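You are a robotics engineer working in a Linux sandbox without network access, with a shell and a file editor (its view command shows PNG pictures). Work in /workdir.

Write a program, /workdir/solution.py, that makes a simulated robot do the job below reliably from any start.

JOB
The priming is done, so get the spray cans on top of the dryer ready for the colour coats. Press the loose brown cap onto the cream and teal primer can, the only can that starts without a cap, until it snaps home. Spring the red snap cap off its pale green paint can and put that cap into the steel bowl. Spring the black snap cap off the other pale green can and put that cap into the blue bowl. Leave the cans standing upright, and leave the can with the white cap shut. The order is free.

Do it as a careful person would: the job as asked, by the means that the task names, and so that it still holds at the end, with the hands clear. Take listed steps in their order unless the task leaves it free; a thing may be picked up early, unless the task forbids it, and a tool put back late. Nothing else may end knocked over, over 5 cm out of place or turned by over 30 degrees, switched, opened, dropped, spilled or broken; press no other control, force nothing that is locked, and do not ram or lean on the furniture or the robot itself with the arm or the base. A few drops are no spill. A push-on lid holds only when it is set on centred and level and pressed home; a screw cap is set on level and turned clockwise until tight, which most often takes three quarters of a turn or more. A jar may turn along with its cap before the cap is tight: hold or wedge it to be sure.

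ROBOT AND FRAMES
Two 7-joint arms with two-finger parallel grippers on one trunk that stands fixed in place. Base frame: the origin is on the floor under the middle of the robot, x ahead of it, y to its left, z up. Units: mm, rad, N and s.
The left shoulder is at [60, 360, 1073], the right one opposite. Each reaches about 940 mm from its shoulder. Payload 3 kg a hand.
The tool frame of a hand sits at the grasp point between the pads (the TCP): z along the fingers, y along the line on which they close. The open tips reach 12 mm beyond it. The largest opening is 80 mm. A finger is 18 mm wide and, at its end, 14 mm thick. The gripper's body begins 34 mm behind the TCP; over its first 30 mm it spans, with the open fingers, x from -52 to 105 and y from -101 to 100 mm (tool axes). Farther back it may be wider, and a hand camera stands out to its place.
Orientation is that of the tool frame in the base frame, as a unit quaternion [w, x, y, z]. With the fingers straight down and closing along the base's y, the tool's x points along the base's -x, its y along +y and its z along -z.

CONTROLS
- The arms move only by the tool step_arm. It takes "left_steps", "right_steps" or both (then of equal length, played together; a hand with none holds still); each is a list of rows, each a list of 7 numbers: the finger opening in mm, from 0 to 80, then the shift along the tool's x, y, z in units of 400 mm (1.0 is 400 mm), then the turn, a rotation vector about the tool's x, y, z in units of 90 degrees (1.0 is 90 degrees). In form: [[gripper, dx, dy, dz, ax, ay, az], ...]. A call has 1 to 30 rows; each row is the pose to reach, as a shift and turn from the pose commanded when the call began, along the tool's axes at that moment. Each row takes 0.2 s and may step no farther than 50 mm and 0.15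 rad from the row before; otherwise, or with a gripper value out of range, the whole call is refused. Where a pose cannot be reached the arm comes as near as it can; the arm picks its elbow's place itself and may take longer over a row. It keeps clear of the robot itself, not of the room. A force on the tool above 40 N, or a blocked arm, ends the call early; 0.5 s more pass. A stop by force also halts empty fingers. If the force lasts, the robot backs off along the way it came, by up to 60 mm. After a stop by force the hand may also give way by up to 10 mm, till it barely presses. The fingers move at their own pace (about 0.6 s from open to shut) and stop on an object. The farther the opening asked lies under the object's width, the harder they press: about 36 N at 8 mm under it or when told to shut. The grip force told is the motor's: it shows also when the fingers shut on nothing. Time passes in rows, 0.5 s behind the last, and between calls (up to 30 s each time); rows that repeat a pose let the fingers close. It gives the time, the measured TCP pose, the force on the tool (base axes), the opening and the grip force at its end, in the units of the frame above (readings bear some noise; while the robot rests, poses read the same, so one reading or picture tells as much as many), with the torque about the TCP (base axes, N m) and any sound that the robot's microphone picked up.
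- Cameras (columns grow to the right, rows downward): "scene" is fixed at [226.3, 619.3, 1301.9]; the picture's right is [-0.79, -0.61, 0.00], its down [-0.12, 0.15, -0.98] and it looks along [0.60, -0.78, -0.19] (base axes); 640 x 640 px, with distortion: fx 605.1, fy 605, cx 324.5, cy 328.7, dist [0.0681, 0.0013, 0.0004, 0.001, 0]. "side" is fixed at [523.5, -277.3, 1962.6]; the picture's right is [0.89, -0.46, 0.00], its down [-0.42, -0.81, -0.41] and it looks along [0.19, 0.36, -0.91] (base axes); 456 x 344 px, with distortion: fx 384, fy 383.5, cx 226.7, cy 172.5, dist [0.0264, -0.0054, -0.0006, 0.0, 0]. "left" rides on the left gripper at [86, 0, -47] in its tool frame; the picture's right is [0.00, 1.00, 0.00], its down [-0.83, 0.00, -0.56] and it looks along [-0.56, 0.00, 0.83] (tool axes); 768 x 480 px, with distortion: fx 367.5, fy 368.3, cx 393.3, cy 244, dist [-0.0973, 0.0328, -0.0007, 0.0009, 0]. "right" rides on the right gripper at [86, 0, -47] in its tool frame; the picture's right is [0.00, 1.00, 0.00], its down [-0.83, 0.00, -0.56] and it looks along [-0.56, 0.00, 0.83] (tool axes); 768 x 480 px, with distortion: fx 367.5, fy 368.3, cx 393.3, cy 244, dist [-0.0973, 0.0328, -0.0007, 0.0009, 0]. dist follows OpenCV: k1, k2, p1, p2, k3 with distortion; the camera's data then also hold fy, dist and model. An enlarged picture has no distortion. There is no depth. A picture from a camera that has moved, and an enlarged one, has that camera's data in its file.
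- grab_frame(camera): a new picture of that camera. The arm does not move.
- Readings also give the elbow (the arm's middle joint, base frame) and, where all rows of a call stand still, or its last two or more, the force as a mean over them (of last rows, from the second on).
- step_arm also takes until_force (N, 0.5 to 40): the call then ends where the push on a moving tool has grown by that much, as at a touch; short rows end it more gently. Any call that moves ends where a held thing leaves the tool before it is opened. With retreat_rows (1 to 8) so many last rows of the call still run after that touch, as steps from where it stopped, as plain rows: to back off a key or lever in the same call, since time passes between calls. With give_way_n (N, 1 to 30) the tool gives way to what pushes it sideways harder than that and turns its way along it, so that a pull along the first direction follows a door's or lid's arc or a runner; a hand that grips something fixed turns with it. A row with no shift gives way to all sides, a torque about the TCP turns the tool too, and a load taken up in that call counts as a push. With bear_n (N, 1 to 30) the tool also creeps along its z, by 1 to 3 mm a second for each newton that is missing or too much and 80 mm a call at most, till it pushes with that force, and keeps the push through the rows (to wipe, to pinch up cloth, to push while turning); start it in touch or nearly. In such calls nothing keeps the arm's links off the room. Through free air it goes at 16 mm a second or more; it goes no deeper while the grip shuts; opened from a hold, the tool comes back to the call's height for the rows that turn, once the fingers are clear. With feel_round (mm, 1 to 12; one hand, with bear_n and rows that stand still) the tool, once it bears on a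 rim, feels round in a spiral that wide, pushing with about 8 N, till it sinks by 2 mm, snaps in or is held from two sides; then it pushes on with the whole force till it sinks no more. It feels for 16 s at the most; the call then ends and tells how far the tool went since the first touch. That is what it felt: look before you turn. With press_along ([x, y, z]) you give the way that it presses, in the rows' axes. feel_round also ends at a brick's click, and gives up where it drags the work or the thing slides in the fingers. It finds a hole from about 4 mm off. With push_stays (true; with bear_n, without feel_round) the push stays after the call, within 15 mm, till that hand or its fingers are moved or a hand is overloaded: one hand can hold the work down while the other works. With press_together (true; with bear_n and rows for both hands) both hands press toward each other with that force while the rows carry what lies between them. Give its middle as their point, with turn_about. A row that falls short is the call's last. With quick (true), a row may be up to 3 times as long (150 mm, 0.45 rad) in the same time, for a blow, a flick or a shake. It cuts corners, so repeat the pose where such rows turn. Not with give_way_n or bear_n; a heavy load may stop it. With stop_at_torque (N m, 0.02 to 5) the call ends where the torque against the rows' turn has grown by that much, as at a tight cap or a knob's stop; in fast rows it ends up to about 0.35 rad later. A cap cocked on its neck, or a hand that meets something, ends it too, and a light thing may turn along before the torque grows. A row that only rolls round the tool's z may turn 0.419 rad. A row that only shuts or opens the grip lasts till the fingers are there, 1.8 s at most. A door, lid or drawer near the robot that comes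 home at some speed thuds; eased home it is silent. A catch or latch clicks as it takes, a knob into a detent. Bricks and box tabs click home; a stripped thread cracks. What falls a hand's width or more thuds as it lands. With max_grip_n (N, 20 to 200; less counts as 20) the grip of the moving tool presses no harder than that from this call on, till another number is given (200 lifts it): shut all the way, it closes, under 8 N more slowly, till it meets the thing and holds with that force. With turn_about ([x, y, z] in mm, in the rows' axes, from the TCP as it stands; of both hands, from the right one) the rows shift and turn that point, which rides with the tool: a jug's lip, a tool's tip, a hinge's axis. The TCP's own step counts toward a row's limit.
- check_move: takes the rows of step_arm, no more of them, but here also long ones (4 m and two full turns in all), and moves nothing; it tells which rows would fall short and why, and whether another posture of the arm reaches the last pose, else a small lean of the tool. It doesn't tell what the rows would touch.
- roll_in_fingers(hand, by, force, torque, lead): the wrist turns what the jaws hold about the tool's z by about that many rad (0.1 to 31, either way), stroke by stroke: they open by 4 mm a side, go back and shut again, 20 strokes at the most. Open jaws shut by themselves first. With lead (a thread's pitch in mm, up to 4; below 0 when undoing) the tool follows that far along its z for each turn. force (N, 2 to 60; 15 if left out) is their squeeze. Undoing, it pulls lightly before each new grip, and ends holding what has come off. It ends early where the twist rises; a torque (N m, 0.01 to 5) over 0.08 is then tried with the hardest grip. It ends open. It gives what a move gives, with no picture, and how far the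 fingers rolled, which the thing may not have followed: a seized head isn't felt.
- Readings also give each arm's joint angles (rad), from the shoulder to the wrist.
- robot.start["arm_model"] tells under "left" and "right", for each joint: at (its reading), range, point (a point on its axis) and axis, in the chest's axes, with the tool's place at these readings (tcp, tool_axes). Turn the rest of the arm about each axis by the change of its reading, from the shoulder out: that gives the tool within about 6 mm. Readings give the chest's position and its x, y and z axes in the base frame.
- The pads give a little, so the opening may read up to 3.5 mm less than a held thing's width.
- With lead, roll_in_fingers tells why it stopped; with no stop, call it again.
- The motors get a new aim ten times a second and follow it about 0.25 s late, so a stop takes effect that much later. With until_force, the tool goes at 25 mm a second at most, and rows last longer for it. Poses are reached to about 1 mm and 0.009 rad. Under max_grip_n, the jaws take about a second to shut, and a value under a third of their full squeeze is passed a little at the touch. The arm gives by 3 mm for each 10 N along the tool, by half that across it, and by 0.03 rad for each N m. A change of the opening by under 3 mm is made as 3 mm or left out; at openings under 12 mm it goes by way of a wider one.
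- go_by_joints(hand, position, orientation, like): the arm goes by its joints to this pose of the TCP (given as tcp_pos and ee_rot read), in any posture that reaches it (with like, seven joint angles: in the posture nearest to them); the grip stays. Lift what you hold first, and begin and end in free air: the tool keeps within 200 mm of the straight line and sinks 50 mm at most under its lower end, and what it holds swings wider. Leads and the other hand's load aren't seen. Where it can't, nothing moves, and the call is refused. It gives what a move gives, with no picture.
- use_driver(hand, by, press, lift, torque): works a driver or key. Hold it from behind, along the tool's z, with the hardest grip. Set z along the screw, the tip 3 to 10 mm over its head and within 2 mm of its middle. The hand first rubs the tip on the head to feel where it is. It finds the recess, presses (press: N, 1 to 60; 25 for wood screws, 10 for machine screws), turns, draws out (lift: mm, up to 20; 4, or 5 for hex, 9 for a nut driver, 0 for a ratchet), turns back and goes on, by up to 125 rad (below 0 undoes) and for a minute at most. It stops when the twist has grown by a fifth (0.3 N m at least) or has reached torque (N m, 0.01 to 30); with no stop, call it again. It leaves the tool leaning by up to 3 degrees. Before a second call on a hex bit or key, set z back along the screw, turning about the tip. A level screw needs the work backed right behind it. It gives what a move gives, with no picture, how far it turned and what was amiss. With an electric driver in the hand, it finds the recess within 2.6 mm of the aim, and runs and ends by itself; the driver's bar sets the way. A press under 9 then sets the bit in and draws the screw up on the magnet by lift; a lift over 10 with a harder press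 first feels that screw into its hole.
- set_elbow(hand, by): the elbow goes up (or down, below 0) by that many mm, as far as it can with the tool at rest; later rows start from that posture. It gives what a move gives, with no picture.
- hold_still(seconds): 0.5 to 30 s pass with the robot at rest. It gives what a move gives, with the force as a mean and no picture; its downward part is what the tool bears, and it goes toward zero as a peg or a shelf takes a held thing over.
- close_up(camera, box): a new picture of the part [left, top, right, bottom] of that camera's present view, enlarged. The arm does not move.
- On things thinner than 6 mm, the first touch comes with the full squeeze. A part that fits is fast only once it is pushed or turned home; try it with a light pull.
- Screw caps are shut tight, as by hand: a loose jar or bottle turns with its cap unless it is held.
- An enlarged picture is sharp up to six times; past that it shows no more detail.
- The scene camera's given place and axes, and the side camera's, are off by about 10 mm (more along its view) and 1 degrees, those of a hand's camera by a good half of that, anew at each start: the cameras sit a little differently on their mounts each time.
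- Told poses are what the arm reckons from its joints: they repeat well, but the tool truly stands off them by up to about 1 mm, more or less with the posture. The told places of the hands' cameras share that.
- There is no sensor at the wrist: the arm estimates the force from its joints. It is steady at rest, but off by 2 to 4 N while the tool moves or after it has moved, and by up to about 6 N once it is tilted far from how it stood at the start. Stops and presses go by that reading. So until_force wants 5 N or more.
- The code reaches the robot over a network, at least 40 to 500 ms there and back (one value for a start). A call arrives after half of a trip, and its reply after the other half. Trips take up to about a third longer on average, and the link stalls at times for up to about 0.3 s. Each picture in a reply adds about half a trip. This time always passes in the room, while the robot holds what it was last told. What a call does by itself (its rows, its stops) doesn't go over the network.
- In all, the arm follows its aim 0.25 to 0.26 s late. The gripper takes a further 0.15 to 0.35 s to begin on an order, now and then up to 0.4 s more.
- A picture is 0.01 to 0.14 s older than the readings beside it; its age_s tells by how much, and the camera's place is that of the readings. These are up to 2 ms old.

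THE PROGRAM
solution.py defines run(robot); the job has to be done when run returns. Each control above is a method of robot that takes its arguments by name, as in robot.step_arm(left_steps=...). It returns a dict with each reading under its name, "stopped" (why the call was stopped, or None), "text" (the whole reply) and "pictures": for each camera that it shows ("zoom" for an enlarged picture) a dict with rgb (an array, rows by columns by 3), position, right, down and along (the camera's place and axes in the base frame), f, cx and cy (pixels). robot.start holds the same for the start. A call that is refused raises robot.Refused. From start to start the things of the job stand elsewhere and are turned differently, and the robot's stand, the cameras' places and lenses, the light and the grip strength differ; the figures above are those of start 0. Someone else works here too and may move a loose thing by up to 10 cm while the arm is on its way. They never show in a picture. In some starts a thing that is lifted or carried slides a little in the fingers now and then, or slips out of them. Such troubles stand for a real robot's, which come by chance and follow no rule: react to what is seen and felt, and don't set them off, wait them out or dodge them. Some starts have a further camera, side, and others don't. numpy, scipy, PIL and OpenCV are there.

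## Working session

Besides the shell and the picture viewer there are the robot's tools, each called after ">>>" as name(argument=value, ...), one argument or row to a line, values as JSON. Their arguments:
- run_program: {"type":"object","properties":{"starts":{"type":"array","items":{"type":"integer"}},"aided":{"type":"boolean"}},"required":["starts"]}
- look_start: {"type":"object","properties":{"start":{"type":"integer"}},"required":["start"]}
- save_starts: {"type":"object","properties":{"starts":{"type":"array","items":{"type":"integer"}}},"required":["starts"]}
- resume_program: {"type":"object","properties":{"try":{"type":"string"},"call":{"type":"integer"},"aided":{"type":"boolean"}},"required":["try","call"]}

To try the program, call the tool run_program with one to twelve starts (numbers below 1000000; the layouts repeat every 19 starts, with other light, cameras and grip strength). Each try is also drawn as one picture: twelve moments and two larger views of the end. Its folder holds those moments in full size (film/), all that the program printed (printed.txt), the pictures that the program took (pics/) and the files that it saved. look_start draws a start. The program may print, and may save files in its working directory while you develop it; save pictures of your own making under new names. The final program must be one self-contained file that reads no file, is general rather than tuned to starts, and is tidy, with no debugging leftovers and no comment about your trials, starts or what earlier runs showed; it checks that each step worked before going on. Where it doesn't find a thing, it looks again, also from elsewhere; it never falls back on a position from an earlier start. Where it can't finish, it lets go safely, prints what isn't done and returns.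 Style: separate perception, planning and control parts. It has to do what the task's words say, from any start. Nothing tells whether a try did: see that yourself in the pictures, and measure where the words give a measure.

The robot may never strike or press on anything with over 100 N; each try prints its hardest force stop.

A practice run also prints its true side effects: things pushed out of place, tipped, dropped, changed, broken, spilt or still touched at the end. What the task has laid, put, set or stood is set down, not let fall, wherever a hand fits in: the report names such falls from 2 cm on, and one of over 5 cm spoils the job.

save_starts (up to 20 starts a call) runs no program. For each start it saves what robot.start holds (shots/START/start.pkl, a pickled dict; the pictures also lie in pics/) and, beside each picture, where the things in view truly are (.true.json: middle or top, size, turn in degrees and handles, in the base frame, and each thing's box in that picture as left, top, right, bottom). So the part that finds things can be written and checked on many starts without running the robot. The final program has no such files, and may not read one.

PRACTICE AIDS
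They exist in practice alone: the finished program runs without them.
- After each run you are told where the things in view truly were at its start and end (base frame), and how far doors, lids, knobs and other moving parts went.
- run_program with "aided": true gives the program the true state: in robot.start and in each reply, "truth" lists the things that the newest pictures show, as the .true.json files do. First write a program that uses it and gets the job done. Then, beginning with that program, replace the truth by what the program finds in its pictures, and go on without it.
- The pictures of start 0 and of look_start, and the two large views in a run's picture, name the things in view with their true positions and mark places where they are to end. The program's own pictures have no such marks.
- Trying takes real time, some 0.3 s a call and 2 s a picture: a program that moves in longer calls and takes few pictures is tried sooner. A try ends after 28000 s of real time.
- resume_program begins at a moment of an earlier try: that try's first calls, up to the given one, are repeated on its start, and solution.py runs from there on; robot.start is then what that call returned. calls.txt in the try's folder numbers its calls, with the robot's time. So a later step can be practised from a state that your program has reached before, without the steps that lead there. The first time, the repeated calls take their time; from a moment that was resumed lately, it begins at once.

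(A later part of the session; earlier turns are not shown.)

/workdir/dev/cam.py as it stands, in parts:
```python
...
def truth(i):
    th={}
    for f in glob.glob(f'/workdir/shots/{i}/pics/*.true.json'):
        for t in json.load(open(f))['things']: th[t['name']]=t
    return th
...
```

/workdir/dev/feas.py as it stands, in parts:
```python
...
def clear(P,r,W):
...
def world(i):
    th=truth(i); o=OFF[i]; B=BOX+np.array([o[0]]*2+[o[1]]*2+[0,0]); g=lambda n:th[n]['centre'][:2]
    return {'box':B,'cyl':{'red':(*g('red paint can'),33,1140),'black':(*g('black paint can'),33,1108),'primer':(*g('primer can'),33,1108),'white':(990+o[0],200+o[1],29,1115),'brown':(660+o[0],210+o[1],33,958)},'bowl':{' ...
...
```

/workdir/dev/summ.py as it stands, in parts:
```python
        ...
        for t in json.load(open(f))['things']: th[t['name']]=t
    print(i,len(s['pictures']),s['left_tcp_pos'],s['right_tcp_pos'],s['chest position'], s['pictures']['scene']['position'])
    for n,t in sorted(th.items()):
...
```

```bash
mkdir -p /workdir/dev/src; cd /workdir/dev/src; cat > a_head.py <<'E'
"""Caps the primer can, springs the caps off the two paint cans and puts them into their bowls.

Parts: what is known of the things, geometry, perception, planning, control, and the job itself.
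Lengths are in mm and angles in rad, in the robot's base frame unless said otherwise.
"""
from dataclasses import dataclass, field

import cv2
import numpy as np
from scipy.optimize import least_squares
from scipy.spatial.transform import Rotation

# ======================================================================================
# The things and the room
# ======================================================================================

TOP = 910.0                                    # height of the dryer's top
CAN_RADIUS, CAP_RADIUS, CAP_HEIGHT = 33.0, 32.5, 48.0
BOWL_RADIUS, BOWL_FOOT, BOWL_FLOOR = 85.0, 62.0, 5.0
SHOULDER = {"primer": 150.0, "red": 182.0, "black": 150.0, "white": 157.0}  # where a cap's rim sits
BOWL_HEIGHT = {"steel": 51.0, "blue": 56.0}
BOWL_FOR = {"red": "steel", "black": "blue"}

# Boxes (x from, to, y from, to, z from, to) in the dryer's frame, which has its origin under the
# front right corner of the top.
DRYER_DEPTH, DRYER_WIDTH = 610.0, 655.0
FURNITURE = np.array([
    (0, 900, 0, 655, 0, TOP),                  # dryer
    (610, 900, 0, 655, 0, 1060),               # its console
    (100, 900, -600, -20, 0, 2500),            # side wall
    (150, 300, -30, 5, 1280, 1420),            # hygrometer on that wall
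    (450, 900, -30, 770, 1480, 2500),          # wall cabinet
    (-60, 900, 680, 1400, 0, 970),             # washer
    (70, 900, 810, 1400, 0, 1270),             # bottles on the washer, front
    (320, 900, 668, 1400, 0, 1260),            # bottles on the washer, back
    (160, 370, 690, 970, 0, 1065),             # heap of cloth on the washer
    (220, 330, 610, 700, 930, 985),            # its corner that hangs over the dryer
], float)
FLAT_AREA = (135.0, 560.0, 60.0, 590.0)        # where a can may be stood, in the dryer's frame


class Trouble(Exception):
    """A step could not be done or did not work."""


@dataclass
class Dryer:
    """Where the dryer stands: the front right corner of its top, and its turn."""
    corner: np.ndarray
    yaw: float

    def to_own(self, points):
        return (points - [*self.corner, 0.0]) @ rot_z(self.yaw)

    def to_base(self, points):
        return points @ rot_z(self.yaw).T + [*self.corner, 0.0]


@dataclass
class World:
    """What is believed about the things on the dryer."""
    dryer: Dryer
    cans: dict = field(default_factory=dict)       # name -> xy
    bowls: dict = field(default_factory=dict)      # name -> xy
    caps: dict = field(default_factory=dict)       # name of its can -> xy of a cap that lies loose
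    capped: set = field(default_factory=lambda: {"red", "black", "white"})

    def without(self, *cans, cap=None):
        return World(self.dryer, {n: p for n, p in self.cans.items() if n not in cans}, self.bowls,
                     {n: p for n, p in self.caps.items() if n != cap}, self.capped)


# ======================================================================================
# Geometry
# ======================================================================================

UP = np.array([0.0, 0.0, 1.0])


def _matrices(angle, entries):
    angle = np.asarray(angle, float)
    cells = entries(np.cos(angle), np.sin(angle), np.ones_like(angle), np.zeros_like(angle))
    return np.stack(cells, -1).reshape(angle.shape + (3, 3))


def rot_x(angle):
    return _matrices(angle, lambda c, s, one, nil: [one, nil, nil, nil, c, -s, nil, s, c])


def rot_y(angle):
    return _matrices(angle, lambda c, s, one, nil: [c, nil, s, nil, one, nil, -s, nil, c])


def rot_z(angle):
    return _matrices(angle, lambda c, s, one, nil: [c, -s, nil, s, c, nil, nil, nil, one])


def turn(rotations, vectors):
    return np.einsum("...ij,...j->...i", rotations, vectors)


def wrap(angle, low=-np.pi):
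    return (angle - low) % (2 * np.pi) + low


def heading(angle):
    return np.stack([np.cos(angle), np.sin(angle), np.zeros_like(angle)], -1)


def above(xy, height):
    """The point that high over the dryer's top."""
    return np.array([xy[0], xy[1], TOP + height])


def tool_axes(yaw, tilt):
    """Fingers down and the camera towards yaw; then the fingers swung towards yaw by tilt."""
    return rot_z(yaw) @ rot_y(-np.asarray(tilt)) @ np.diag([1.0, -1.0, -1.0])


def norm(vectors):
    return np.sqrt(np.einsum("...i,...i->...", vectors, vectors))


E
cat > c_plan.py <<'E'
# ======================================================================================
# Planning
# ======================================================================================

def ball_row(first, last, radius, count):
    return [(*point, radius) for point in np.linspace(first, last, count)]


# The right arm as balls (x, y, z, radius) in the frames of its links; the left is its mirror image.
LINK_BALLS = {
    "upper arm": ball_row((0, 0, 60), (0, 0, 230), 57, 4) + [(35, 35, 275, 55)]
    + ball_row((82.5, -56, 316), (82.5, 56, 316), 56, 3),
    "elbow": [(-45, -35, 40, 55), (-82.5, 0, 85, 57)],
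    "forearm": [(0, 0, -260, 57), (0, 0, -215, 57), (0, 40, -185, 42), (0, 62, -152, 38), (0, 85, -120, 34),
                (0, 90, -85, 34), (0, 88, -50, 38), (0, 80, 0, 52), (0, 35, 0, 48)],
    "wrist": [(0, -8, 0, 50), (-45, 0, 5, 46)] + ball_row((-88, 0, -42), (-88, 0, 70), 46, 5),
    "hand": ball_row((0, -82, -54), (0, 82, -54), 21, 9) + ball_row((0, -75, -82), (0, 75, -82), 28, 7)
    + [(0, -92, -44, 11), (0, 92, -44, 11), (0, 70, -115, 20), (-14, -68, -130, 25), (14, -68, -130, 25)]
    + [(94, 0, -65, 23), (68, 0, -80, 12), (40, 0, -92, 12)]
    + [(-38, y, z, 18) for y in (-14, 14) for z in (-55, -72)]
    + [(0, side * y, z, 11) for side in (-1, 1) for y, z in ((47, 3), (48, -10), (56, -25))],
}
NO_LOAD = np.zeros((0, 4))


class Arm:
    """Kinematics and shape of one arm. Joint vectors may come in stacks."""
    UPPER, FORE, OFFSET, WRIST, HAND = 316.0, 384.0, 82.5, 88.0, 207.0

    def __init__(self, name, start):
        model = start["arm_model"][name]
        self.name = name
        self.side = float(np.sign(model["axis"][0][2]))
        self.shoulder = np.array(start["chest position"]) + model["point"][0]
        self.limits = np.array(model["range"])
        self.links = {link: np.array(balls, float) * [1, self.side, 1, 1] for link, balls in LINK_BALLS.items()}
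        self.link_of = np.concatenate([[link] * len(balls) for link, balls in LINK_BALLS.items()])

    def bearing(self, xy):
        return np.arctan2(xy[1] - self.shoulder[1], xy[0] - self.shoulder[0])

    def chain(self, q):
        """The links' axes after each joint, and the places of elbow, wrist and tool."""
        axes = [rot_z(self.side * q[..., 0])]
        for joint in range(1, 7):
            axes.append(axes[-1] @ (rot_y(q[..., joint]) if joint % 2 else rot_z(self.side * q[..., joint])))
        elbow = self.shoulder + axes[2] @ [self.OFFSET, 0, self.UPPER]
        wrist = elbow + axes[3] @ [-self.OFFSET, 0, self.FORE]
        return axes, elbow, wrist, wrist + axes[5] @ [-self.WRIST, 0, self.HAND]

    def pose(self, q):
        axes, _, _, tool = self.chain(q)
        return tool, axes[6]

    def balls(self, q, load=NO_LOAD):
        """Middles and radii of the balls that wrap the arm and, last, what its hand holds."""
        axes, elbow, wrist, tool = self.chain(q)
        frames = [(self.shoulder, axes[2]), (elbow, axes[3]), (wrist, axes[4]), (wrist, axes[5]),
                  (tool, axes[6]), (tool, axes[6])]
        shapes = [*self.links.values(), load]
        middles = [origin[..., None, :] + shape[:, :3] @ np.swapaxes(rotation, -1, -2)
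                   for (origin, rotation), shape in zip(frames, shapes)]
        return np.concatenate(middles, -2), np.concatenate([shape[:, 3] for shape in shapes])

    def joint_room(self, q):
        """How far the joints are from their stops and the elbow from lying straight."""
        room = np.minimum(q - self.limits[:, 0], self.limits[:, 1] - q).min(-1)
        return np.minimum(room, q[..., 3] - 0.5)

    def inverse(self, tool, axes, roll):
        """The postures that reach the poses with these angles of the last joint, and whose pose each is."""
        wrist_axes = axes @ rot_z(-self.side * roll)
        reach = tool - wrist_axes @ [-self.WRIST, 0, self.HAND] - self.shoulder
        upper, fore = np.hypot(self.OFFSET, self.UPPER), np.hypot(self.OFFSET, self.FORE)
        bend = (norm(reach) ** 2 - upper ** 2 - fore ** 2) / (2 * upper * fore)
        index = np.flatnonzero(abs(bend) < 1)
        wrist_axes, reach, roll = wrist_axes[index], reach[index], roll[index]
        elbow = np.arctan(self.OFFSET / self.UPPER) + np.arctan(self.OFFSET / self.FORE) + np.arccos(bend[index])
        in_fore = rot_y(-elbow) @ [self.OFFSET, 0, self.UPPER] + [-self.OFFSET, 0, self.FORE]
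        in_wrist = turn(np.swapaxes(wrist_axes, -1, -2), reach)
        cosine = in_fore[:, 2] / np.hypot(in_wrist[:, 0], in_wrist[:, 2])
        postures = []
        for branch in (1, -1):
            pitch = wrap(np.arctan2(-in_wrist[:, 0], in_wrist[:, 2]) + branch * np.arccos(cosine.clip(-1, 1)), -1.8)
            pitched = turn(rot_y(pitch), in_wrist)
            twist = wrap(np.arctan2(0, in_fore[:, 0]) - np.arctan2(pitched[:, 1], pitched[:, 0]))
            m = wrist_axes @ rot_y(-pitch) @ rot_z(-twist) @ rot_y(-elbow)
            for lean in (1, -1):
                postures.append(np.stack([
                    self.side * np.arctan2(lean * m[:, 1, 2], lean * m[:, 0, 2]),
                    lean * np.arccos(m[:, 2, 2].clip(-1, 1)),
                    self.side * np.arctan2(lean * m[:, 2, 1], -lean * m[:, 2, 0]),
                    elbow, self.side * twist, pitch, roll], -1))
        q = np.vstack(postures)
        good = np.tile(abs(cosine) < 1, 4) & (self.joint_room(q) > 0.08) & (abs(q[:, [0, 2]]).max(1) < 1.9)
        return q[good], np.tile(index, 4)[good]

    def slide(self, q, shift):
        """The postures passed, with the least joint motion, while the tool shifts without turning."""
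        start, start_axes = self.pose(q)
        count = int(np.ceil(np.max(norm(shift)) / 18.0)) or 1
        passed = []
        for step in range(1, count + 1):
            for _ in range(2):
                axes, elbow, wrist, tool = self.chain(q)
                spins = np.stack([a[..., 1] if j % 2 else self.side * a[..., 2] for j, a in enumerate(axes)], -2)
                levers = np.stack([tool - self.shoulder] * 3 + [tool - elbow] + [tool - wrist] * 2 + [0 * tool], -2)
                jacobian = np.concatenate([np.cross(spins, levers) / 1000, spins], -1)
                skew = np.cross(np.swapaxes(axes[6], -1, -2), np.swapaxes(start_axes, -1, -2)).sum(-2) / 2
                miss = np.concatenate([(start + shift * step / count - tool) / 1000, skew], -1)
                gram = np.swapaxes(jacobian, -1, -2) @ jacobian + 1e-5 * np.eye(6)
                q = q + (jacobian @ np.linalg.solve(gram, miss[..., None]))[..., 0].clip(-0.3, 0.3)
            passed.append(q)
        return np.stack(passed, -2)


def can_cylinders(name, capped):
    """A can as upright cylinders (radius, height)."""
    shoulder = SHOULDER[name]
    if capped:
        return [(CAN_RADIUS, shoulder + CAP_HEIGHT)]
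    return [(CAN_RADIUS, shoulder + 6), (25.0, shoulder + 24), (14.0, shoulder + 45)]


def cylinder_distance(points, xy, radius, height):
    out, over = norm(points[..., :2] - xy) - radius, points[..., 2] - TOP - height
    return np.hypot(out.clip(0), over.clip(0)) + np.maximum(out, over).clip(None, 0)


def bowl_distance(points, xy, height):
    wall = np.array([BOWL_RADIUS - BOWL_FOOT, height])
    section = np.stack([norm(points[..., :2] - xy) - BOWL_FOOT, points[..., 2] - TOP], -1)
    return norm(section - (section @ wall / (wall @ wall)).clip(0, 1)[..., None] * wall)


def world_gap(world, middles, radii, furniture=FURNITURE):
    """The least gap between the balls and the room. Bowls are low and steady and may be passed closer."""
    own = world.dryer.to_own(middles).astype(np.float32)
    distance = np.full(own.shape[:-1], 1e3)
    for box in furniture.astype(np.float32):
        out = np.maximum(box[0::2] - own, own - box[1::2])
        distance = np.minimum(distance, norm(out.clip(0)) + out.max(-1).clip(None, 0))
    for name, xy in world.cans.items():
        for radius, height in can_cylinders(name, name in world.capped):
            distance = np.minimum(distance, cylinder_distance(middles, xy, radius, height))
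    for xy in world.caps.values():
        distance = np.minimum(distance, cylinder_distance(middles, xy, CAP_RADIUS, CAP_HEIGHT))
    for name, xy in world.bowls.items():
        distance = np.minimum(distance, bowl_distance(middles, xy, BOWL_HEIGHT[name]) + 8)
    return (distance - radii).min(-1)


def balls_gap(middles, radii, other_middles, other_radii):
    """The least gap between two sets of balls."""
    a, b = middles.astype(np.float32), other_middles.astype(np.float32)
    squares = (a * a).sum(-1)[..., None] + (b * b).sum(-1)[..., None, :] - 2 * a @ np.swapaxes(b, -1, -2)
    return (np.sqrt(squares.clip(0)) - radii.astype(np.float32)[:, None] - other_radii.astype(np.float32)).min((-1, -2))


class Space:
    """The room that one arm has: the world, the other arm's balls, and what it holds itself."""
    ARM_TO_ARM = 8.0

    def __init__(self, arm, world, other=None, load=NO_LOAD):
        self.arm, self.world, self.other, self.load = arm, world, other, load

    def gap(self, q):
        middles, radii = self.arm.balls(q, self.load)
        link = np.concatenate([self.arm.link_of, ["hand"] * len(self.load)])
        hand, inner = link == "hand", np.isin(link, ("upper arm", "elbow", "forearm"))
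        outer = hand | (link == "wrist")
        gaps = [world_gap(self.world, middles, radii),
                balls_gap(middles[..., hand, :], radii[hand], middles[..., inner, :], radii[inner]) + 20,
                (middles[..., 0] - radii - np.where(outer, 110, -250)).min(-1)]
        if self.other is not None:
            gaps.append(balls_gap(middles, radii, *self.other) - self.ARM_TO_ARM)
        return np.min(gaps, 0)

    def line_is_free(self, a, b, margin):
        ends = self.arm.balls(np.linspace(a, b, 5))[0]
        length = norm(np.diff(ends, axis=0)).max(-1).sum()
        return self.gap(np.linspace(a, b, int(length / 15) + 2)).min() >= margin

    def route(self, start, goal, rng):
        """Postures that lead from start to goal by free straight lines in joint space, or None."""
        ends = self.gap(np.array([start, goal])).min()
        for margin in (min(35.0, ends - 3), min(18.0, ends - 3)):
            path = self._connect(start, goal, margin, rng)
            if path:
                return self._shorten(path, margin, rng)[1:]
        return None

    def _connect(self, start, goal, margin, rng):
        """Grows two random trees towards each other."""
        if self.line_is_free(start, goal, margin):
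            return [start, goal]
        trees = [[[start]], [[goal]]]
        for attempt in range(1200):
            grown, other = trees[attempt % 2], trees[1 - attempt % 2]
            aim = start + rng.random() * (goal - start) + rng.normal(0, 0.3 + attempt / 800, 7)
            branch = min(grown, key=lambda b: norm(b[-1] - aim))
            node = branch[-1] + (aim - branch[-1]) * min(1.0, rng.uniform(0.15, 0.8) / norm(aim - branch[-1]))
            if self.arm.joint_room(node) < 0.1 or not self.line_is_free(branch[-1], node, margin):
                continue
            grown.append(branch + [node])
            facing = min(other, key=lambda b: norm(b[-1] - node))
            if self.line_is_free(node, facing[-1], margin):
                path = grown[-1] + facing[::-1]
                return path[::-1] if attempt % 2 else path
        return None

    def _shorten(self, path, margin, rng):
        for _ in range(25):
            if len(path) < 3:
                break
            i = rng.integers(len(path) - 2)
            j = rng.integers(i + 2, len(path))
            middle = (path[i + 1] + (path[i] + path[j]) / 2) / 2
            if self.line_is_free(path[i], path[j], margin):
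                path = path[:i + 1] + path[j:]
            elif self.line_is_free(path[i], middle, margin) and self.line_is_free(middle, path[j], margin):
                path = path[:i + 1] + [middle] + path[j:]
        return path


@dataclass
class Reach:
    """A working posture, and the straight way by which the tool comes to it."""
    arm: Arm
    way: np.ndarray            # postures from the working one back to the one where the way begins
    values: np.ndarray         # the pose's parameters in its family
    gap: float
    merit: float

    @property
    def posture(self):
        return self.way[0]

    @property
    def entry(self):
        return self.way[-1]

    def swept(self):
        middles, radii = self.arm.balls(self.way[::2])
        return middles.reshape(-1, 3), np.tile(radii, len(middles))


@dataclass
class Family:
    """Tool poses that would do for a step. poses(values) gives places, axes, the ways back, and merits."""
    low: tuple
    high: tuple
    poses: object


EASY_POSTURE = np.array([0.2, 0.0, 0.1, 1.6, 0.0, 1.3, -0.8])
POSTURE_COST = np.array([1.0, 2.0, 1.0, 1.0, 1.0, 1.0, 0.3])


def find_reaches(space, family, rng, enough=30.0, count=40):
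    """The best postures for a family of poses: random draws, narrowed down round by round."""
    arm = space.arm
    low, high = np.append(family.low, arm.limits[6, 0]), np.append(family.high, arm.limits[6, 1])

    def merit(q, gap, liking):
        cramped = (0.3 - arm.joint_room(q)).clip(0)
        return np.minimum(gap, enough) + liking - 35 * cramped - 0.7 * (q - EASY_POSTURE) ** 2 @ POSTURE_COST

    values = rng.uniform(low, high, (30000, len(low)))
    kept = []
    for spread in (0.08, 0.03, None):
        places, axes, backs, likings = family.poses(*values[:, :-1].T)
        q, index = arm.inverse(places, axes, values[:, -1])
        if not len(q):
            break
        drawn = rng.permutation(len(q))[:700]
        q, index = q[drawn], index[drawn]
        backs = np.broadcast_to(backs, places.shape)[index]
        likings = np.broadcast_to(likings, len(places))[index]
        gap = space.gap(q)
        best = np.argsort(-merit(q, gap, likings))[:count]
        ways = np.concatenate([q[best, None], arm.slide(q[best], backs[best])], 1)
        gap = space.gap(ways).min(1)
        short = norm(arm.pose(ways[:, -1])[0] - places[index[best]] - backs[best]) > 1
        merits = merit(ways, gap[:, None], likings[best, None]).min(1)
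        sound = np.flatnonzero(~short & (arm.joint_room(ways).min(1) > 0.06))
        kept += [Reach(arm, ways[k], values[index[best[k]]], gap[k], merits[k]) for k in sound]
        kept.sort(key=lambda reach: -reach.merit)
        if spread is None or not kept:
            break
        parents = np.array([reach.values for reach in kept[:count // 2]])
        values = parents[rng.integers(len(parents), size=3000)]
        values = (values + rng.normal(0, spread, values.shape) * (high - low)).clip(low, high)
    return kept


GRIP_DEPTH = 12.0              # the tool's point lies this far under the top of a cap that it grips
STEEPEST_GRIP = np.radians(35)
CAN_AHEAD = 3.0                # a can's axis lies this far beyond the tool's point in a side grip
OVER_CAP, BEFORE_CAN, OVER_BOWL = 70.0, 90.0, 75.0     # lengths of the straight ways in


def cap_grips(top, tilts=(-STEEPEST_GRIP, STEEPEST_GRIP)):
    """Grips from above on an upright cap whose top has its middle there."""
    def poses(yaw, tilt):
        places = np.tile(top - GRIP_DEPTH * UP, (len(yaw), 1))
        return places, tool_axes(yaw, tilt), OVER_CAP * UP, -6 * abs(tilt - 0.2)
    return Family((-np.pi, tilts[0]), (np.pi, tilts[1]), poses)


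def side_grips(arm, name, xy):
    """Level grips round a can's body, with the camera above or below."""
    def poses(yaw, dip, height, camera):
        below = camera < 0
        axes = tool_axes(yaw + np.pi * below, np.where(below, -1, 1) * (np.pi / 2 - dip))
        places = above(xy, 0) + height[:, None] * UP - CAN_AHEAD * heading(yaw)
        return places, axes, -BEFORE_CAN * heading(yaw), -20 * dip - 3.0 * below
    bearing = arm.bearing(xy)
    return Family((bearing - 1.8, 0.0, 65.0, -1.0), (bearing + 1.8, 0.1, SHOULDER[name] - 20, 1.0), poses)


def bowl_drops(xy, grip_tilt=None):
    """Poses that stand a held cap, level or nearly, on a bowl's floor."""
    def poses(yaw, tilt, x, y):
        held = np.clip(tilt, -0.55, 0.55) if grip_tilt is None else grip_tilt
        lean = tilt - held
        off = np.stack([x, y, 0 * x], -1)
        off *= np.minimum(1, 22 / norm(off))[:, None]
        height = BOWL_FLOOR + (CAP_HEIGHT - GRIP_DEPTH) * np.cos(lean) + CAP_RADIUS * abs(np.sin(lean))
        places = (above(xy, 0) + off + height[:, None] * UP
                  - ((CAP_HEIGHT - GRIP_DEPTH) * np.sin(lean))[:, None] * heading(yaw))
        return places, tool_axes(yaw, tilt), OVER_BOWL * UP, -0.15 * norm(off) - 12 * abs(lean) - 4 * abs(tilt - 0.2)
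    tilts = (-0.3, 0.9) if grip_tilt is None else (grip_tilt - 0.35, grip_tilt + 0.35)
    return Family((-np.pi, tilts[0], -22.0, -22.0), (np.pi, tilts[1], 22.0, 22.0), poses)


def cap_load(tilt):
    """Balls round a cap that was gripped from above at that tilt, in the tool's frame."""
    down = tool_axes(0.0, tilt).T @ -UP
    return np.array([(*(down * 12), 41.0)])


def pair_up(holds, pulls):
    """The hold and the pull that suit each other best, and the least gap that they leave."""
    best = None
    for hold in holds:
        balls = hold.arm.balls(hold.posture)
        for pull in pulls:
            between = balls_gap(*pull.arm.balls(pull.way[[0, -1]]), *balls).min() - Space.ARM_TO_ARM
            merit = hold.merit + pull.merit + 1.5 * min(between, 30.0)
            if best is None or merit > best[0]:
                best = merit, hold, pull, min(hold.gap, pull.gap, between)
    return best and best[1:]


E
cat > d_ctrl.py <<'E'
# ======================================================================================
# Control
# ======================================================================================

OPEN, SHUT = 80.0, 0.0


class Hand:
    """Moves one arm and keeps its newest readings."""

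    def __init__(self, rig, name):
        self.rig, self.name = rig, name
        self.arm = Arm(name, rig.robot.start)
        self.opening = OPEN
        self.load = NO_LOAD

    def reading(self, what):
        return np.array(self.rig.reply[f"{self.name}_{what}"], float)

    @property
    def place(self):
        return self.reading("tcp_pos")

    @property
    def axes(self):
        return Rotation.from_quat(np.roll(self.reading("ee_rot"), -1)).as_matrix()

    @property
    def posture(self):
        return self.reading("joint angles")

    @property
    def width(self):
        return float(self.reading("gripper_width"))

    def balls(self):
        return self.arm.balls(self.posture, self.load)

    def shift(self, by, step=20.0, axes=None, rest=0, **options):
        """Shifts the tool in a straight line, step mm a row; tells why it was stopped, if it was."""
        now = self.axes
        along = now.T @ np.asarray(by, float)
        about = np.zeros(3) if axes is None else Rotation.from_matrix(now.T @ axes).as_rotvec()
        count = int(np.clip(np.ceil(max(norm(along) / step, norm(about) / 0.1)), 1, 30 - rest))
        shares = [*(np.arange(1, count + 1) / count), *[1.0] * rest]
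        rows = [[self.opening, *(along * share / 400).tolist(), *(about * share / (np.pi / 2)).tolist()]
                for share in shares]
        return self.rig.call("step_arm", **{f"{self.name}_steps": rows}, **options)["stopped"]

    def grip(self, opening, **options):
        self.opening = opening
        self.shift(np.zeros(3), rest=5, **options)

    def swing(self, goal):
        """Goes to a posture along the straight line in joint space, in pieces that keep the tool near their chord."""
        places = self.arm.pose(np.linspace(self.posture, goal, 13))[0]
        bulge = norm(places - np.linspace(places[0], places[-1], 13)).max()
        if bulge > 120 or places[:, 2].min() < places[[0, -1], 2].min() - 30:
            self.swing((self.posture + goal) / 2)
            return self.swing(goal)
        place, axes = self.arm.pose(goal)
        reply = self.rig.call("go_by_joints", hand=self.name, position=place.tolist(), like=goal.tolist(),
                              orientation=np.roll(Rotation.from_matrix(axes).as_quat(), 1).tolist())
        if reply["stopped"] or abs(self.posture - goal).max() > 0.25:
            raise Trouble(f"the {self.name} arm did not get to its posture ({reply['stopped']})")


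class Rig:
    """The robot: its two hands and its newest reply."""

    def __init__(self, robot):
        self.robot, self.reply = robot, robot.start
        self.hands = {name: Hand(self, name) for name in ("left", "right")}

    def other(self, hand):
        return self.hands["left" if hand.name == "right" else "right"]

    def call(self, control, **arguments):
        try:
            reply = getattr(self.robot, control)(**arguments)
        except self.robot.Refused as refusal:
            raise Trouble(f"{control} was refused: {refusal}") from None
        if "left_tcp_pos" in reply:
            self.reply = reply
        return reply


E
cd /workdir; cat > dev/xjob.py <<'E'
np.set_printoptions(precision=2,suppress=True,linewidth=200)
TN={'primer':'primer can','red':'red paint can','black':'black paint can','steel':'dog food bowl','blue':'dog water bowl'}
class XJ:
    def __init__(s,robot,off=(0,0)):
        s.rig=Rig(robot); s.rng=np.random.default_rng(0); s.L=s.rig.hands['left']; s.R=s.rig.hands['right']
        s.truth={t['name']:t for t in robot.start['truth']}; g=lambda n:np.array(s.truth[n]['centre'][:2]); o=np.array(off,float)
        s.W=World(Dryer(o+[500,-370],0.),{**{n:g(TN[n]) for n in('primer','red','black')},'white':o+[990,200]},{n:g(TN[n]) for n in('steel','blue')},{'primer':o+[660,210]})
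    def th(s,*names,cam='side'):
        r=s.rig.call('grab_frame',camera=cam); s.truth.update({t['name']:t for t in r['truth']})
        print('     ',[(n,s.truth[n]['centre'],s.truth[n]['tilt'],s.truth[n]['yaw']) for n in names if n in s.truth])
    def show(s,tag,*hs):
        r=s.rig.reply
        print(tag,r['t'],*[(h.name[0],r[h.name+'_tcp_pos'],'F',r[h.name+'_contact_force'],'w',r[h.name+'_gripper_width'],r[h.name+'_gripper_force']) for h in hs],r['stopped'] or '',[l for l in r['text'].split('\n') if not l.startswith(('left','right','chest','t:'))] or '')
    def space(s,h,W=None,other=True): return Space(h.arm,W or s.W,s.rig.other(h).balls() if other else None,h.load)
    def go(s,h,q,W=None):
        path=s.space(h,W).route(h.posture,q,s.rng); print('route',len(path))
        for p in path: h.swing(p)
    def park(s,h):
        fam=Family((0,),(1,),lambda u:(np.tile([330,-330*h.arm.side,1350.],(len(u),1)),tool_axes(np.pi+0.4*h.arm.side+0*u,0*u),UP,0))
        s.go(h,find_reaches(s.space(h),fam,s.rng)[0].posture)
    def enter(s,h,r,off=(0,0,0),**kw):
        p,R=h.arm.pose(r.posture); return h.shift(p+off-h.place,axes=R,**kw)
E
cat dev/src/a_head.py dev/src/c_plan.py dev/src/d_ctrl.py dev/xjob.py - > solution.py <<'E'
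def run(robot):
    x=XJ(robot); W=x.W; L,R=x.L,x.R; rng=x.rng
    x.park(L); x.park(R)
    holds=find_reaches(x.space(L,W.without('red'),False),side_grips(L.arm,'red',W.cans['red']),rng)
    pulls=find_reaches(x.space(R,W.without('red'),False),cap_grips(above(W.cans['red'],230),(0.45,0.55)),rng)
    hold,pull,gap=pair_up(holds[:40],pulls[:40]); print(hold.values,hold.posture,pull.values,pull.posture,gap)
    x.go(L,hold.entry); x.th('red paint can',cam='left'); x.enter(L,hold); x.show('at',L); L.grip(SHUT); x.show('shut',L); x.th('red paint can',cam='left')
    L.shift([0,0,5]); L.shift([-30,110,0]); L.shift([0,0,-5]); x.show('moved',L); x.th('red paint can')
    W.cans['red']=W.cans['red']+[-30,110]
    pull=find_reaches(x.space(R,W.without('red')),cap_grips(above(W.cans['red'],230),(0.45,0.55)),rng)[0]; print(pull.values,pull.gap)
    x.go(R,pull.entry); x.th('red paint can',cam='right'); x.enter(R,pull); x.show('at',R); R.grip(SHUT); x.show('shut',R,L); x.th('red paint can cap',cam='right')
    for i in range(7):
        R.shift([0,0,3],rest=2); x.show('pull',R,L); x.th('red paint can','red paint can cap')
    R.shift([0,0,55]); x.th('red paint can','red paint can cap',cam='right'); x.th(cam='left')
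    W.capped.discard('red'); R.load=cap_load(pull.values[1])
    L.grip(OPEN); L.shift(-90*heading(hold.values[0])); x.th('red paint can',cam='left'); x.park(L)
    drop=find_reaches(Space(R.arm,W,L.balls()),bowl_drops(W.bowls['steel'],pull.values[1]),rng)[0]; print(drop.values,drop.gap,drop.posture)
    x.go(R,drop.entry); x.th('red paint can cap',cam='right'); x.enter(R,drop,(0,0,12)); x.show('over',R)
    R.shift([0,0,-25],step=3,until_force=7); x.show('down',R); x.th('red paint can cap',cam='right'); print(R.arm.pose(drop.posture)[0])
    R.grip(OPEN); R.load=NO_LOAD; R.shift([0,0,75]); x.th('red paint can cap',cam='right'); x.park(R)
    press=find_reaches(x.space(L,W.without('primer')),cap_grips(above(W.cans['primer'],198),(0.3,0.6)),rng)[0]; t=press.values[1]
    pick=find_reaches(x.space(L,W.without(cap='primer')),cap_grips(above(W.caps['primer'],48),(t,t)),rng)[0]; print(press.values,press.gap,pick.values,pick.gap)
    x.go(L,pick.entry); x.th('primer can cap',cam='left'); x.enter(L,pick); L.grip(SHUT); x.show('shut',L); x.th('primer can cap',cam='left'); L.shift([0,0,70]); x.show('lift',L); x.th('primer can cap',cam='left')
    W.caps.clear(); L.load=cap_load(t)
    x.go(L,press.entry); x.th('primer can cap','primer can',cam='left'); x.enter(L,press,(0,0,14)); x.show('over',L)
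    for i in range(9):
        L.shift([0,0,-3],rest=2); x.show('press',L); x.th('primer can cap','primer can')
    L.grip(OPEN); x.show('open',L); L.shift([0,0,80]); x.th('primer can cap','primer can',cam='left')
E
```

```text
(no output)
```

>>> run_program(
  starts=[0],
  aided=true,
)

```text
start 0: the program crashed; ended at 61 s after 43 calls; force stops 0; side effects: red paint/cap is still touched; picture: runs/004_start0/film.png
truly, at the start (base frame, mm): primer can middle [874.0, 192.0, 1007.0], turned -128.0 degrees; red paint can middle [695.0, -215.0, 1023.0], turned 121.0 degrees; red paint can cap middle [695.0, -215.0, 1116.0], turned 121.0 degrees; dog food bowl middle [952.0, -229.0, 935.0], turned 121.0 degrees; black paint can middle [669.0, -1.0, 1007.0], turned -93.0 degrees; black paint can cap middle [669.0, -1.0, 1084.0], turned -93.0 degrees; dog water bowl middle [834.0, 5.0, 938.0], turned 88.0 degrees; primer can cap middle [660.0, 210.0, 934.0], turned 0.0 degrees; fabric rinse bottle cap middle [635.0, 520.0, 1146.0], turned -48.0 degrees; fabric rinse bottle middle [635.0, 520.0, 1069.0], turned -48.0 degrees
truly, at the end (base frame, mm): primer can middle [874.0, 192.0, 1007.0], turned -128.0 degrees; red paint can middle [669.0, -105.0, 1023.0], turned 122.0 degrees; red paint can cap middle [720.0, -148.0, 1185.0], turned 130.0 degrees; dog food bowl middle [952.0, -229.0, 935.0], turned 121.0 degrees; black paint can middle [669.0, -1.0, 1007.0], turned -93.0 degrees; black paint can cap middle [669.0, -1.0, 1084.0], turned -93.0 degrees; dog water bowl middle [834.0, 5.0, 938.0], turned 88.0 degrees; fabric rinse bottle cap middle [635.0, 520.0, 1146.0], turned -48.0 degrees; primer can cap middle [660.0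, 210.0, 934.0], turned 0.0 degrees
truly, parts that move: stain spray trigger turns from 0 (shut) to 20 (open) degrees: -0 at the start, -0 to -0 on the way, -0 at the end; dryer door turns from 0 (shut) to 130 (open) degrees: 0 at the start, 0 to 0 on the way, 0 at the end; dryer heat dial turns from 0 (shut) to 100 (open) degrees: 50 at the start, 50 to 50 on the way, 50 at the end; washer start button slides from 0 (shut) to 4 (open) mm: -0 at the start, -0 to -0 on the way, -0 at the end; washer power button slides from 0 (shut) to 4 (open) mm: -0 at the start, -0 to -0 on the way, -0 at the end
 [1.0, -1.6, 6.8], 'w', 64.4, 35.6)  
      [('red paint can', [669.0, -105.0, 1023.0], 0, 122.0), ('red paint can cap', [668.0, -106.0, 1125.0], 1, 122.0)]
pull 38.0 ('r', [664.8, -104.6, 1139.9], 'F', [-0.2, 0.3, -1.9], 'w', 59.8, 35.8) ('l', [662.6, -104.4, 1001.9], 'F', [1.0, -1.6, 6.6], 'w', 64.4, 34.7)  
      [('red paint can', [669.0, -105.0, 1023.0], 0, 122.0), ('red paint can cap', [668.0, -106.0, 1128.0], 1, 122.0)]
pull 40.0 ('r', [665.1, -105.3, 1142.4], 'F', [-0.7, 0.9, -1.6], 'w', 59.8, 36.0) ('l', [662.6, -104.4, 1001.9], 'F', [1.0, -1.4, 6.7], 'w', 64.4, 35.3)  
      [('red paint can', [669.0, -105.0, 1023.0], 0, 122.0), ('red paint can cap', [668.0, -107.0, 1131.0], 0, 122.0)]
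pull 42.0 ('r', [665.4, -104.7, 1145.6], 'F', [-0.6, -0.3, -2.1], 'w', 59.8, 34.8) ('l', [662.6, -104.4, 1001.9], 'F', [0.9, -1.6, 6.7], 'w', 64.4, 35.9)  
      [('red paint can', [669.0, -105.0, 1023.0], 0, 122.0), ('red paint can cap', [668.0, -107.0, 1134.0], 0, 122.0)]
pull 43.9 ('r', [665.1, -104.8, 1148.6], 'F', [0.0, 0.0, -2.0], 'w', 59.8, 35.4) ('l', [662.6, -104.4, 1001.9], 'F', [1.0, -1.4, 6.7], 'w', 64.4, 35.5)  
      [('red paint can', [669.0, -105.0, 1023.0], 0, 122.0), ('red paint can cap', [668.0, -107.0, 1137.0], 0, 122.0)]
      [('red paint can', [669.0, -105.0, 1023.0], 0, 122.0), ('red paint can cap', [667.0, -107.0, 1191.0], 0, 122.0)]
      []
      [('red paint can', [669.0, -105.0, 1023.0], 0, 122.0)]
route 2
[-0.03  0.7  12.61 -1.53 -2.7 ] 16.782850670734277 [ 0.05  1.14  0.19  0.83 -0.49  0.52 -2.7 ]
route 2
Traceback (most recent call last):
  File "solution.py", line 605, in run
    x.go(R,drop.entry); x.th('red paint can cap',cam='right'); x.enter(R,drop,(0,0,12)); x.show('over',R)
    ~~~~^^^^^^^^^^^^^^
  File "solution.py", line 582, in go
    for p in path: h.swing(p)
                   ~~~~~~~^^^
  File "solution.py", line 540, in swing
    reply = self.rig.call("go_by_joints", hand=self.name, position=place.tolist(), like=goal.tolist(),
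  File "solution.py", line 560, in call
    raise Trouble(f"{control} was refused: {refusal}") from None
<run_path>.Trouble: go_by_joints was refused: it found no way there; nothing moved
```

```bash
cd /workdir; head -22 runs/004_start0/printed.txt | cut -c1-260; tail -4 runs/004_start0/calls.txt; ls runs/004_start0/pics | grep -E "(left|right).png"
```

```text
route 1
route 1
[-0.06  0.01 87.4   0.18 -0.75] [ 1.06  0.91 -0.31  1.28 -1.9   0.83 -0.75] [-0.79  0.45 -1.79] [ 0.12  0.18  0.22  1.77 -0.51  1.05 -1.79] 19.31884
route 2
      [('red paint can', [695.0, -215.0, 1023.0], 0, 121.0)]
at 13.8 ('l', [691.9, -214.8, 996.4], 'F', [1.8, -0.2, -3.5], 'w', 80.1, 0.0)  
shut 16.4 ('l', [691.9, -214.5, 996.8], 'F', [0.8, -0.2, -3.4], 'w', 64.8, 36.7)  
      [('red paint can', [695.0, -214.0, 1023.0], 0, 121.0)]
moved 21.1 ('l', [662.3, -104.2, 1002.0], 'F', [-0.2, -2.3, 6.7], 'w', 64.6, 35.8)  
      [('red paint can', [669.0, -104.0, 1023.0], 0, 121.0)]
[2.58 0.45 0.97] 24.902915954589844
route 1
      [('red paint can', [669.0, -104.0, 1023.0], 0, 121.0)]
at 27.5 ('r', [664.4, -104.3, 1128.0], 'F', [0.6, 0.6, 0.2], 'w', 80.1, 0.1)  
shut 29.9 ('r', [664.8, -103.6, 1128.5], 'F', [2.7, 3.3, 1.0], 'w', 60.0, 35.8) ('l', [661.8, -104.6, 1002.1], 'F', [-0.8, -2.0, 6.9], 'w', 64.4, 35.1)  
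      [('red paint can cap', [668.0, -105.0, 1117.0], 0, 121.0)]
pull 31.9 ('r', [664.8, -103.7, 1128.5], 'F', [1.2, 3.6, -4.5], 'w', 59.8, 35.2) ('l', [661.8, -104.7, 1002.1], 'F', [-0.2, -1.5, 7.4], 'w', 64.4, 35.2)  
      [('red paint can', [668.0, -105.0, 1023.0], 0, 121.0), ('red paint can cap', [668.0, -106.0, 1117.0], 0, 122.0)]
pull 34.0 ('r', [665.6, -104.0, 1136.7], 'F', [-0.2, 0.4, -0.8], 'w', 59.8, 35.7) ('l', [662.5, -104.4, 1002.0], 'F', [3.3, -2.1, 5.8], 'w', 64.6, 35.8)  ['heard: pop']
      [('red paint can', [669.0, -105.0, 1023.0], 0, 122.0), ('red paint can cap', [668.0, -106.0, 1122.0], 1, 122.0)]
pull 36.0 ('r', [665.1, -104.4, 1136.6], 'F', [0.1, 0.0, -2.0], 'w', 59.8, 36.0) ('l', [662.6, -104.4, 1001.9], 'F', [1.0, -1.6, 6.8], 'w', 64.4, 35.6)  
      [('red paint can', [669.0, -105.0, 1023.0], 0, 122.0), ('red paint can cap', [668.0, -106.0, 1125.0], 1, 122.0)]
39 54.4 s go_by_joints
40 56.7 s go_by_joints
41 58.8 s go_by_joints
42 60.5 s go_by_joints
000_left.png
000_right.png
007_left.png
011_left.png
019_right.png
022_right.png
041_right.png
042_left.png
046_left.png
```

View /workdir/runs/004_start0/film.png

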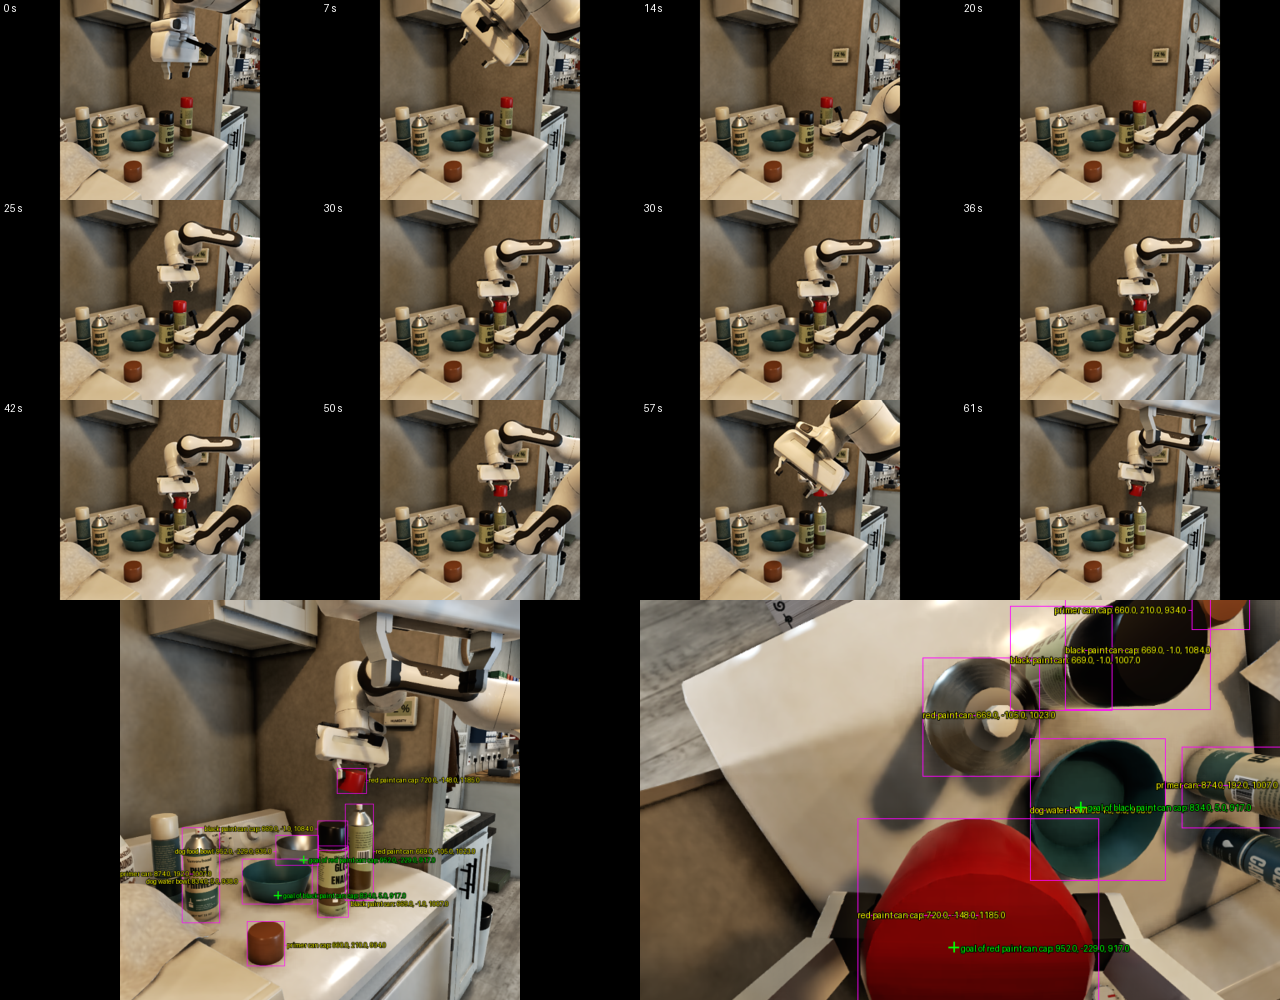

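```bash
cd /workdir; cat dev/src/a_head.py dev/src/c_plan.py dev/src/d_ctrl.py dev/xjob.py - > solution.py <<'E'
def run(robot):
    x=XJ(robot); W=x.W; L,R=x.L,x.R; rng=x.rng
    x.park(L); x.park(R)
    n=0
    W.cans={k:v for k,v in W.cans.items()}
    for it in range(70):
        sp=x.space(R)
        while True:
            N=300
            p=rng.uniform([350,-350,1050],[950,100,1400],(N,3)); A=tool_axes(rng.uniform(-3.14,3.14,N),rng.uniform(-1.6,1.6,N))
            q,_=R.arm.inverse(p,A,rng.uniform(-3.6,2,N))
            if not len(q): continue
            q=q[sp.gap(q)>40]
            if it%2: q=q[q[:,3]<1.0]
            q=[g for g in q[:6] if sp.line_is_free(R.posture,g,30)]
            if q: g=q[0]; break
        q0=R.posture; pl=R.arm.pose(np.linspace(q0,g,25))[0]; bulge=norm(pl-np.linspace(pl[0],pl[-1],25)).max(); sink=pl[[0,-1],2].min()-pl[:,2].min()
        if bulge>150 or sink>35: continue
        place,axes=R.arm.pose(g); t=x.rig.reply['t']
        try:
            r=x.rig.call("go_by_joints", hand='right', position=place.tolist(), like=g.tolist(),orientation=np.roll(Rotation.from_matrix(axes).as_quat(), 1).tolist())
            res='ok dq %.2f dp %.1f dt %.1f'%(abs(R.posture-g).max(),norm(R.place-place),r['t']-t)
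        except Trouble as e: res='REF '+str(e)[26:]
        print(g,'room %.2f d %.2f bulge %d sink %d'%(R.arm.joint_room(g),abs(g-q0).max(),bulge,sink),res)
    print(robot.check_move(right_steps=[[80,0,0,0.1,0,0,0],[80,0,0,1.5,0,0,0]]))
E
```

```text
(no output)
```

>>> run_program(
  starts=[0],
  aided=true,
)

```text
start 0: the program ran to its end; ended at 91 s after 31 calls; force stops 0; side effects: none; picture: runs/005_start0/film.png
truly, at the start (base frame, mm): primer can middle [874.0, 192.0, 1007.0], turned -128.0 degrees; red paint can middle [695.0, -215.0, 1023.0], turned 121.0 degrees; red paint can cap middle [695.0, -215.0, 1116.0], turned 121.0 degrees; dog food bowl middle [952.0, -229.0, 935.0], turned 121.0 degrees; black paint can middle [669.0, -1.0, 1007.0], turned -93.0 degrees; black paint can cap middle [669.0, -1.0, 1084.0], turned -93.0 degrees; dog water bowl middle [834.0, 5.0, 938.0], turned 88.0 degrees; primer can cap middle [660.0, 210.0, 934.0], turned 0.0 degrees; fabric rinse bottle cap middle [635.0, 520.0, 1146.0], turned -48.0 degrees; fabric rinse bottle middle [635.0, 520.0, 1069.0], turned -48.0 degrees
truly, at the end (base frame, mm): primer can middle [874.0, 192.0, 1007.0], turned -128.0 degrees; red paint can middle [695.0, -215.0, 1023.0], turned 121.0 degrees; red paint can cap middle [695.0, -215.0, 1116.0], turned 121.0 degrees; dog food bowl middle [952.0, -229.0, 935.0], turned 121.0 degrees; black paint can middle [669.0, -1.0, 1007.0], turned -93.0 degrees; black paint can cap middle [669.0, -1.0, 1084.0], turned -93.0 degrees; dog water bowl middle [834.0, 5.0, 938.0], turned 88.0 degrees; seal conditioner can cap middle [990.0, 200.0, 1091.0], turned 0.0 degrees; seal conditioner can middle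 [990.0, 200.0, 1010.0], turned 0.0 degrees; dryer timer middle [1131.0, -63.0, 964.0], turned to 0.0 degrees (shut 0.0, open 150.0); fabric rinse bottle cap middle [635.0, 520.0, 1146.0], turned -48.0 degrees; dryer heat dial middle [1131.0, -182.0, 964.0], turned to 50.0 degrees (shut 0.0, open 100.0); primer can cap middle [660.0, 210.0, 934.0], turned 0.0 degrees; bleach jug middle [909.0, 379.0, 1090.0], turned -55.0 degrees
truly, parts that move: dryer heat dial turns from 0 (shut) to 100 (open) degrees: 50 at the start, 50 to 50 on the way, 50 at the end; dryer start button slides from 0 (shut) to 4 (open) mm: -0 at the start, -0 to -0 on the way, -0 at the end; dryer timer turns from 0 (shut) to 150 (open) degrees: 0 at the start, 0 to 0 on the way, 0 at the end
 1: the arm is stretched; short by 5.0 mm and 0.0 rad; no clear posture reaches the last pose from here)', 'right hand would fall short': 'row 1, 2 (row 1: the arm is stretched; short by 5.0 mm and 0.0 rad; no clear posture reaches the last pose from here)', 'truth': [{'name': 'primer can', 'centre': [874.0, 192.0, 1007.0], 'size': [66.0, 64.0, 194.0], 'yaw': -128.0, 'tilt': 0, 'foot_top_z': [910.0, 1104.0]}, {'name': 'red paint can', 'centre': [695.0, -215.0, 1023.0], 'size': [66.0, 64.0, 226.0], 'yaw': 121.0, 'tilt': 0, 'foot_top_z': [910.0, 1136.0]}, {'name': 'red paint can cap', 'centre': [695.0, -215.0, 1116.0], 'size': [65.0, 65.0, 48.0], 'yaw': 121.0, 'tilt': 0, 'foot_top_z': [1092.0, 1140.0]}, {'name': 'dog food bowl', 'centre': [952.0, -229.0, 935.0], 'size': [170.0, 170.0, 51.0], 'yaw': 121.0, 'tilt': 0, 'foot_top_z': [910.0, 961.0]}, {'name': 'black paint can', 'centre': [669.0, -1.0, 1007.0], 'size': [66.0, 64.0, 194.0], 'yaw': -93.0, 'tilt': 0, 'foot_top_z': [910.0, 1104.0]}, {'name': 'black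 paint can cap', 'centre': [669.0, -1.0, 1084.0], 'size': [65.0, 65.0, 48.0], 'yaw': -93.0, 'tilt': 0, 'foot_top_z': [1060.0, 1108.0]}, {'name': 'dog water bowl', 'centre': [834.0, 5.0, 938.0], 'size': [170.0, 170.0, 56.0], 'yaw': 88.0, 'tilt': 0, 'foot_top_z': [910.0, 966.0]}, {'name': 'seal conditioner can cap', 'centre': [990.0, 200.0, 1091.0], 'size': [57.0, 57.0, 48.0], 'yaw': 0.0, 'tilt': 0, 'foot_top_z': [1067.0, 1115.0]}, {'name': 'seal conditioner can', 'centre': [990.0, 200.0, 1010.0], 'size': [58.0, 57.0, 201.0], 'yaw': 0.0, 'tilt': 0, 'foot_top_z': [910.0, 1111.0]}, {'name': 'dryer timer', 'centre': [1131.0, -63.0, 964.0], 'handles': [[1128.0, -62.0, 965.0]], 'moves': 'turns', 'axis': [0.92, 0.0, -0.39], 'pivot': [1141.0, -62.0, 960.0], 'now': 0.0, 'shut_open': [0.0, 150.0]}, {'name': 'fabric rinse bottle cap', 'centre': [635.0, 520.0, 1146.0], 'size': [54.0, 54.0, 50.0], 'yaw': -48.0, 'tilt': 0, 'foot_top_z': [1121.0, 1171.0]}, {'name': 'dryer heat dial', 'centre': [1131.0, -182.0, 964.0], 'handles': [[1128.0, -183.0, 965.0]], 'moves': 'turns', 'axis': [0.92, 0.0, -0.39], 'pivot': [1141.0, -182.0, 960.0], 'now': 50.0, 'shut_open': [0.0, 100.0]}, {'name': 'primer can cap', 'centre': [660.0, 210.0, 934.0], 'size': [65.0, 65.0, 48.0], 'yaw': 0.0, 'tilt': 0, 'foot_top_z': [910.0, 958.0]}, {'name': 'bleach jug', 'centre': [909.0, 379.0, 1090.0], 'size': [146.0, 132.0, 240.0], 'yaw': -55.0, 'tilt': 0, 'foot_top_z': [970.0, 1211.0]}], 'pictures': {}}
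```

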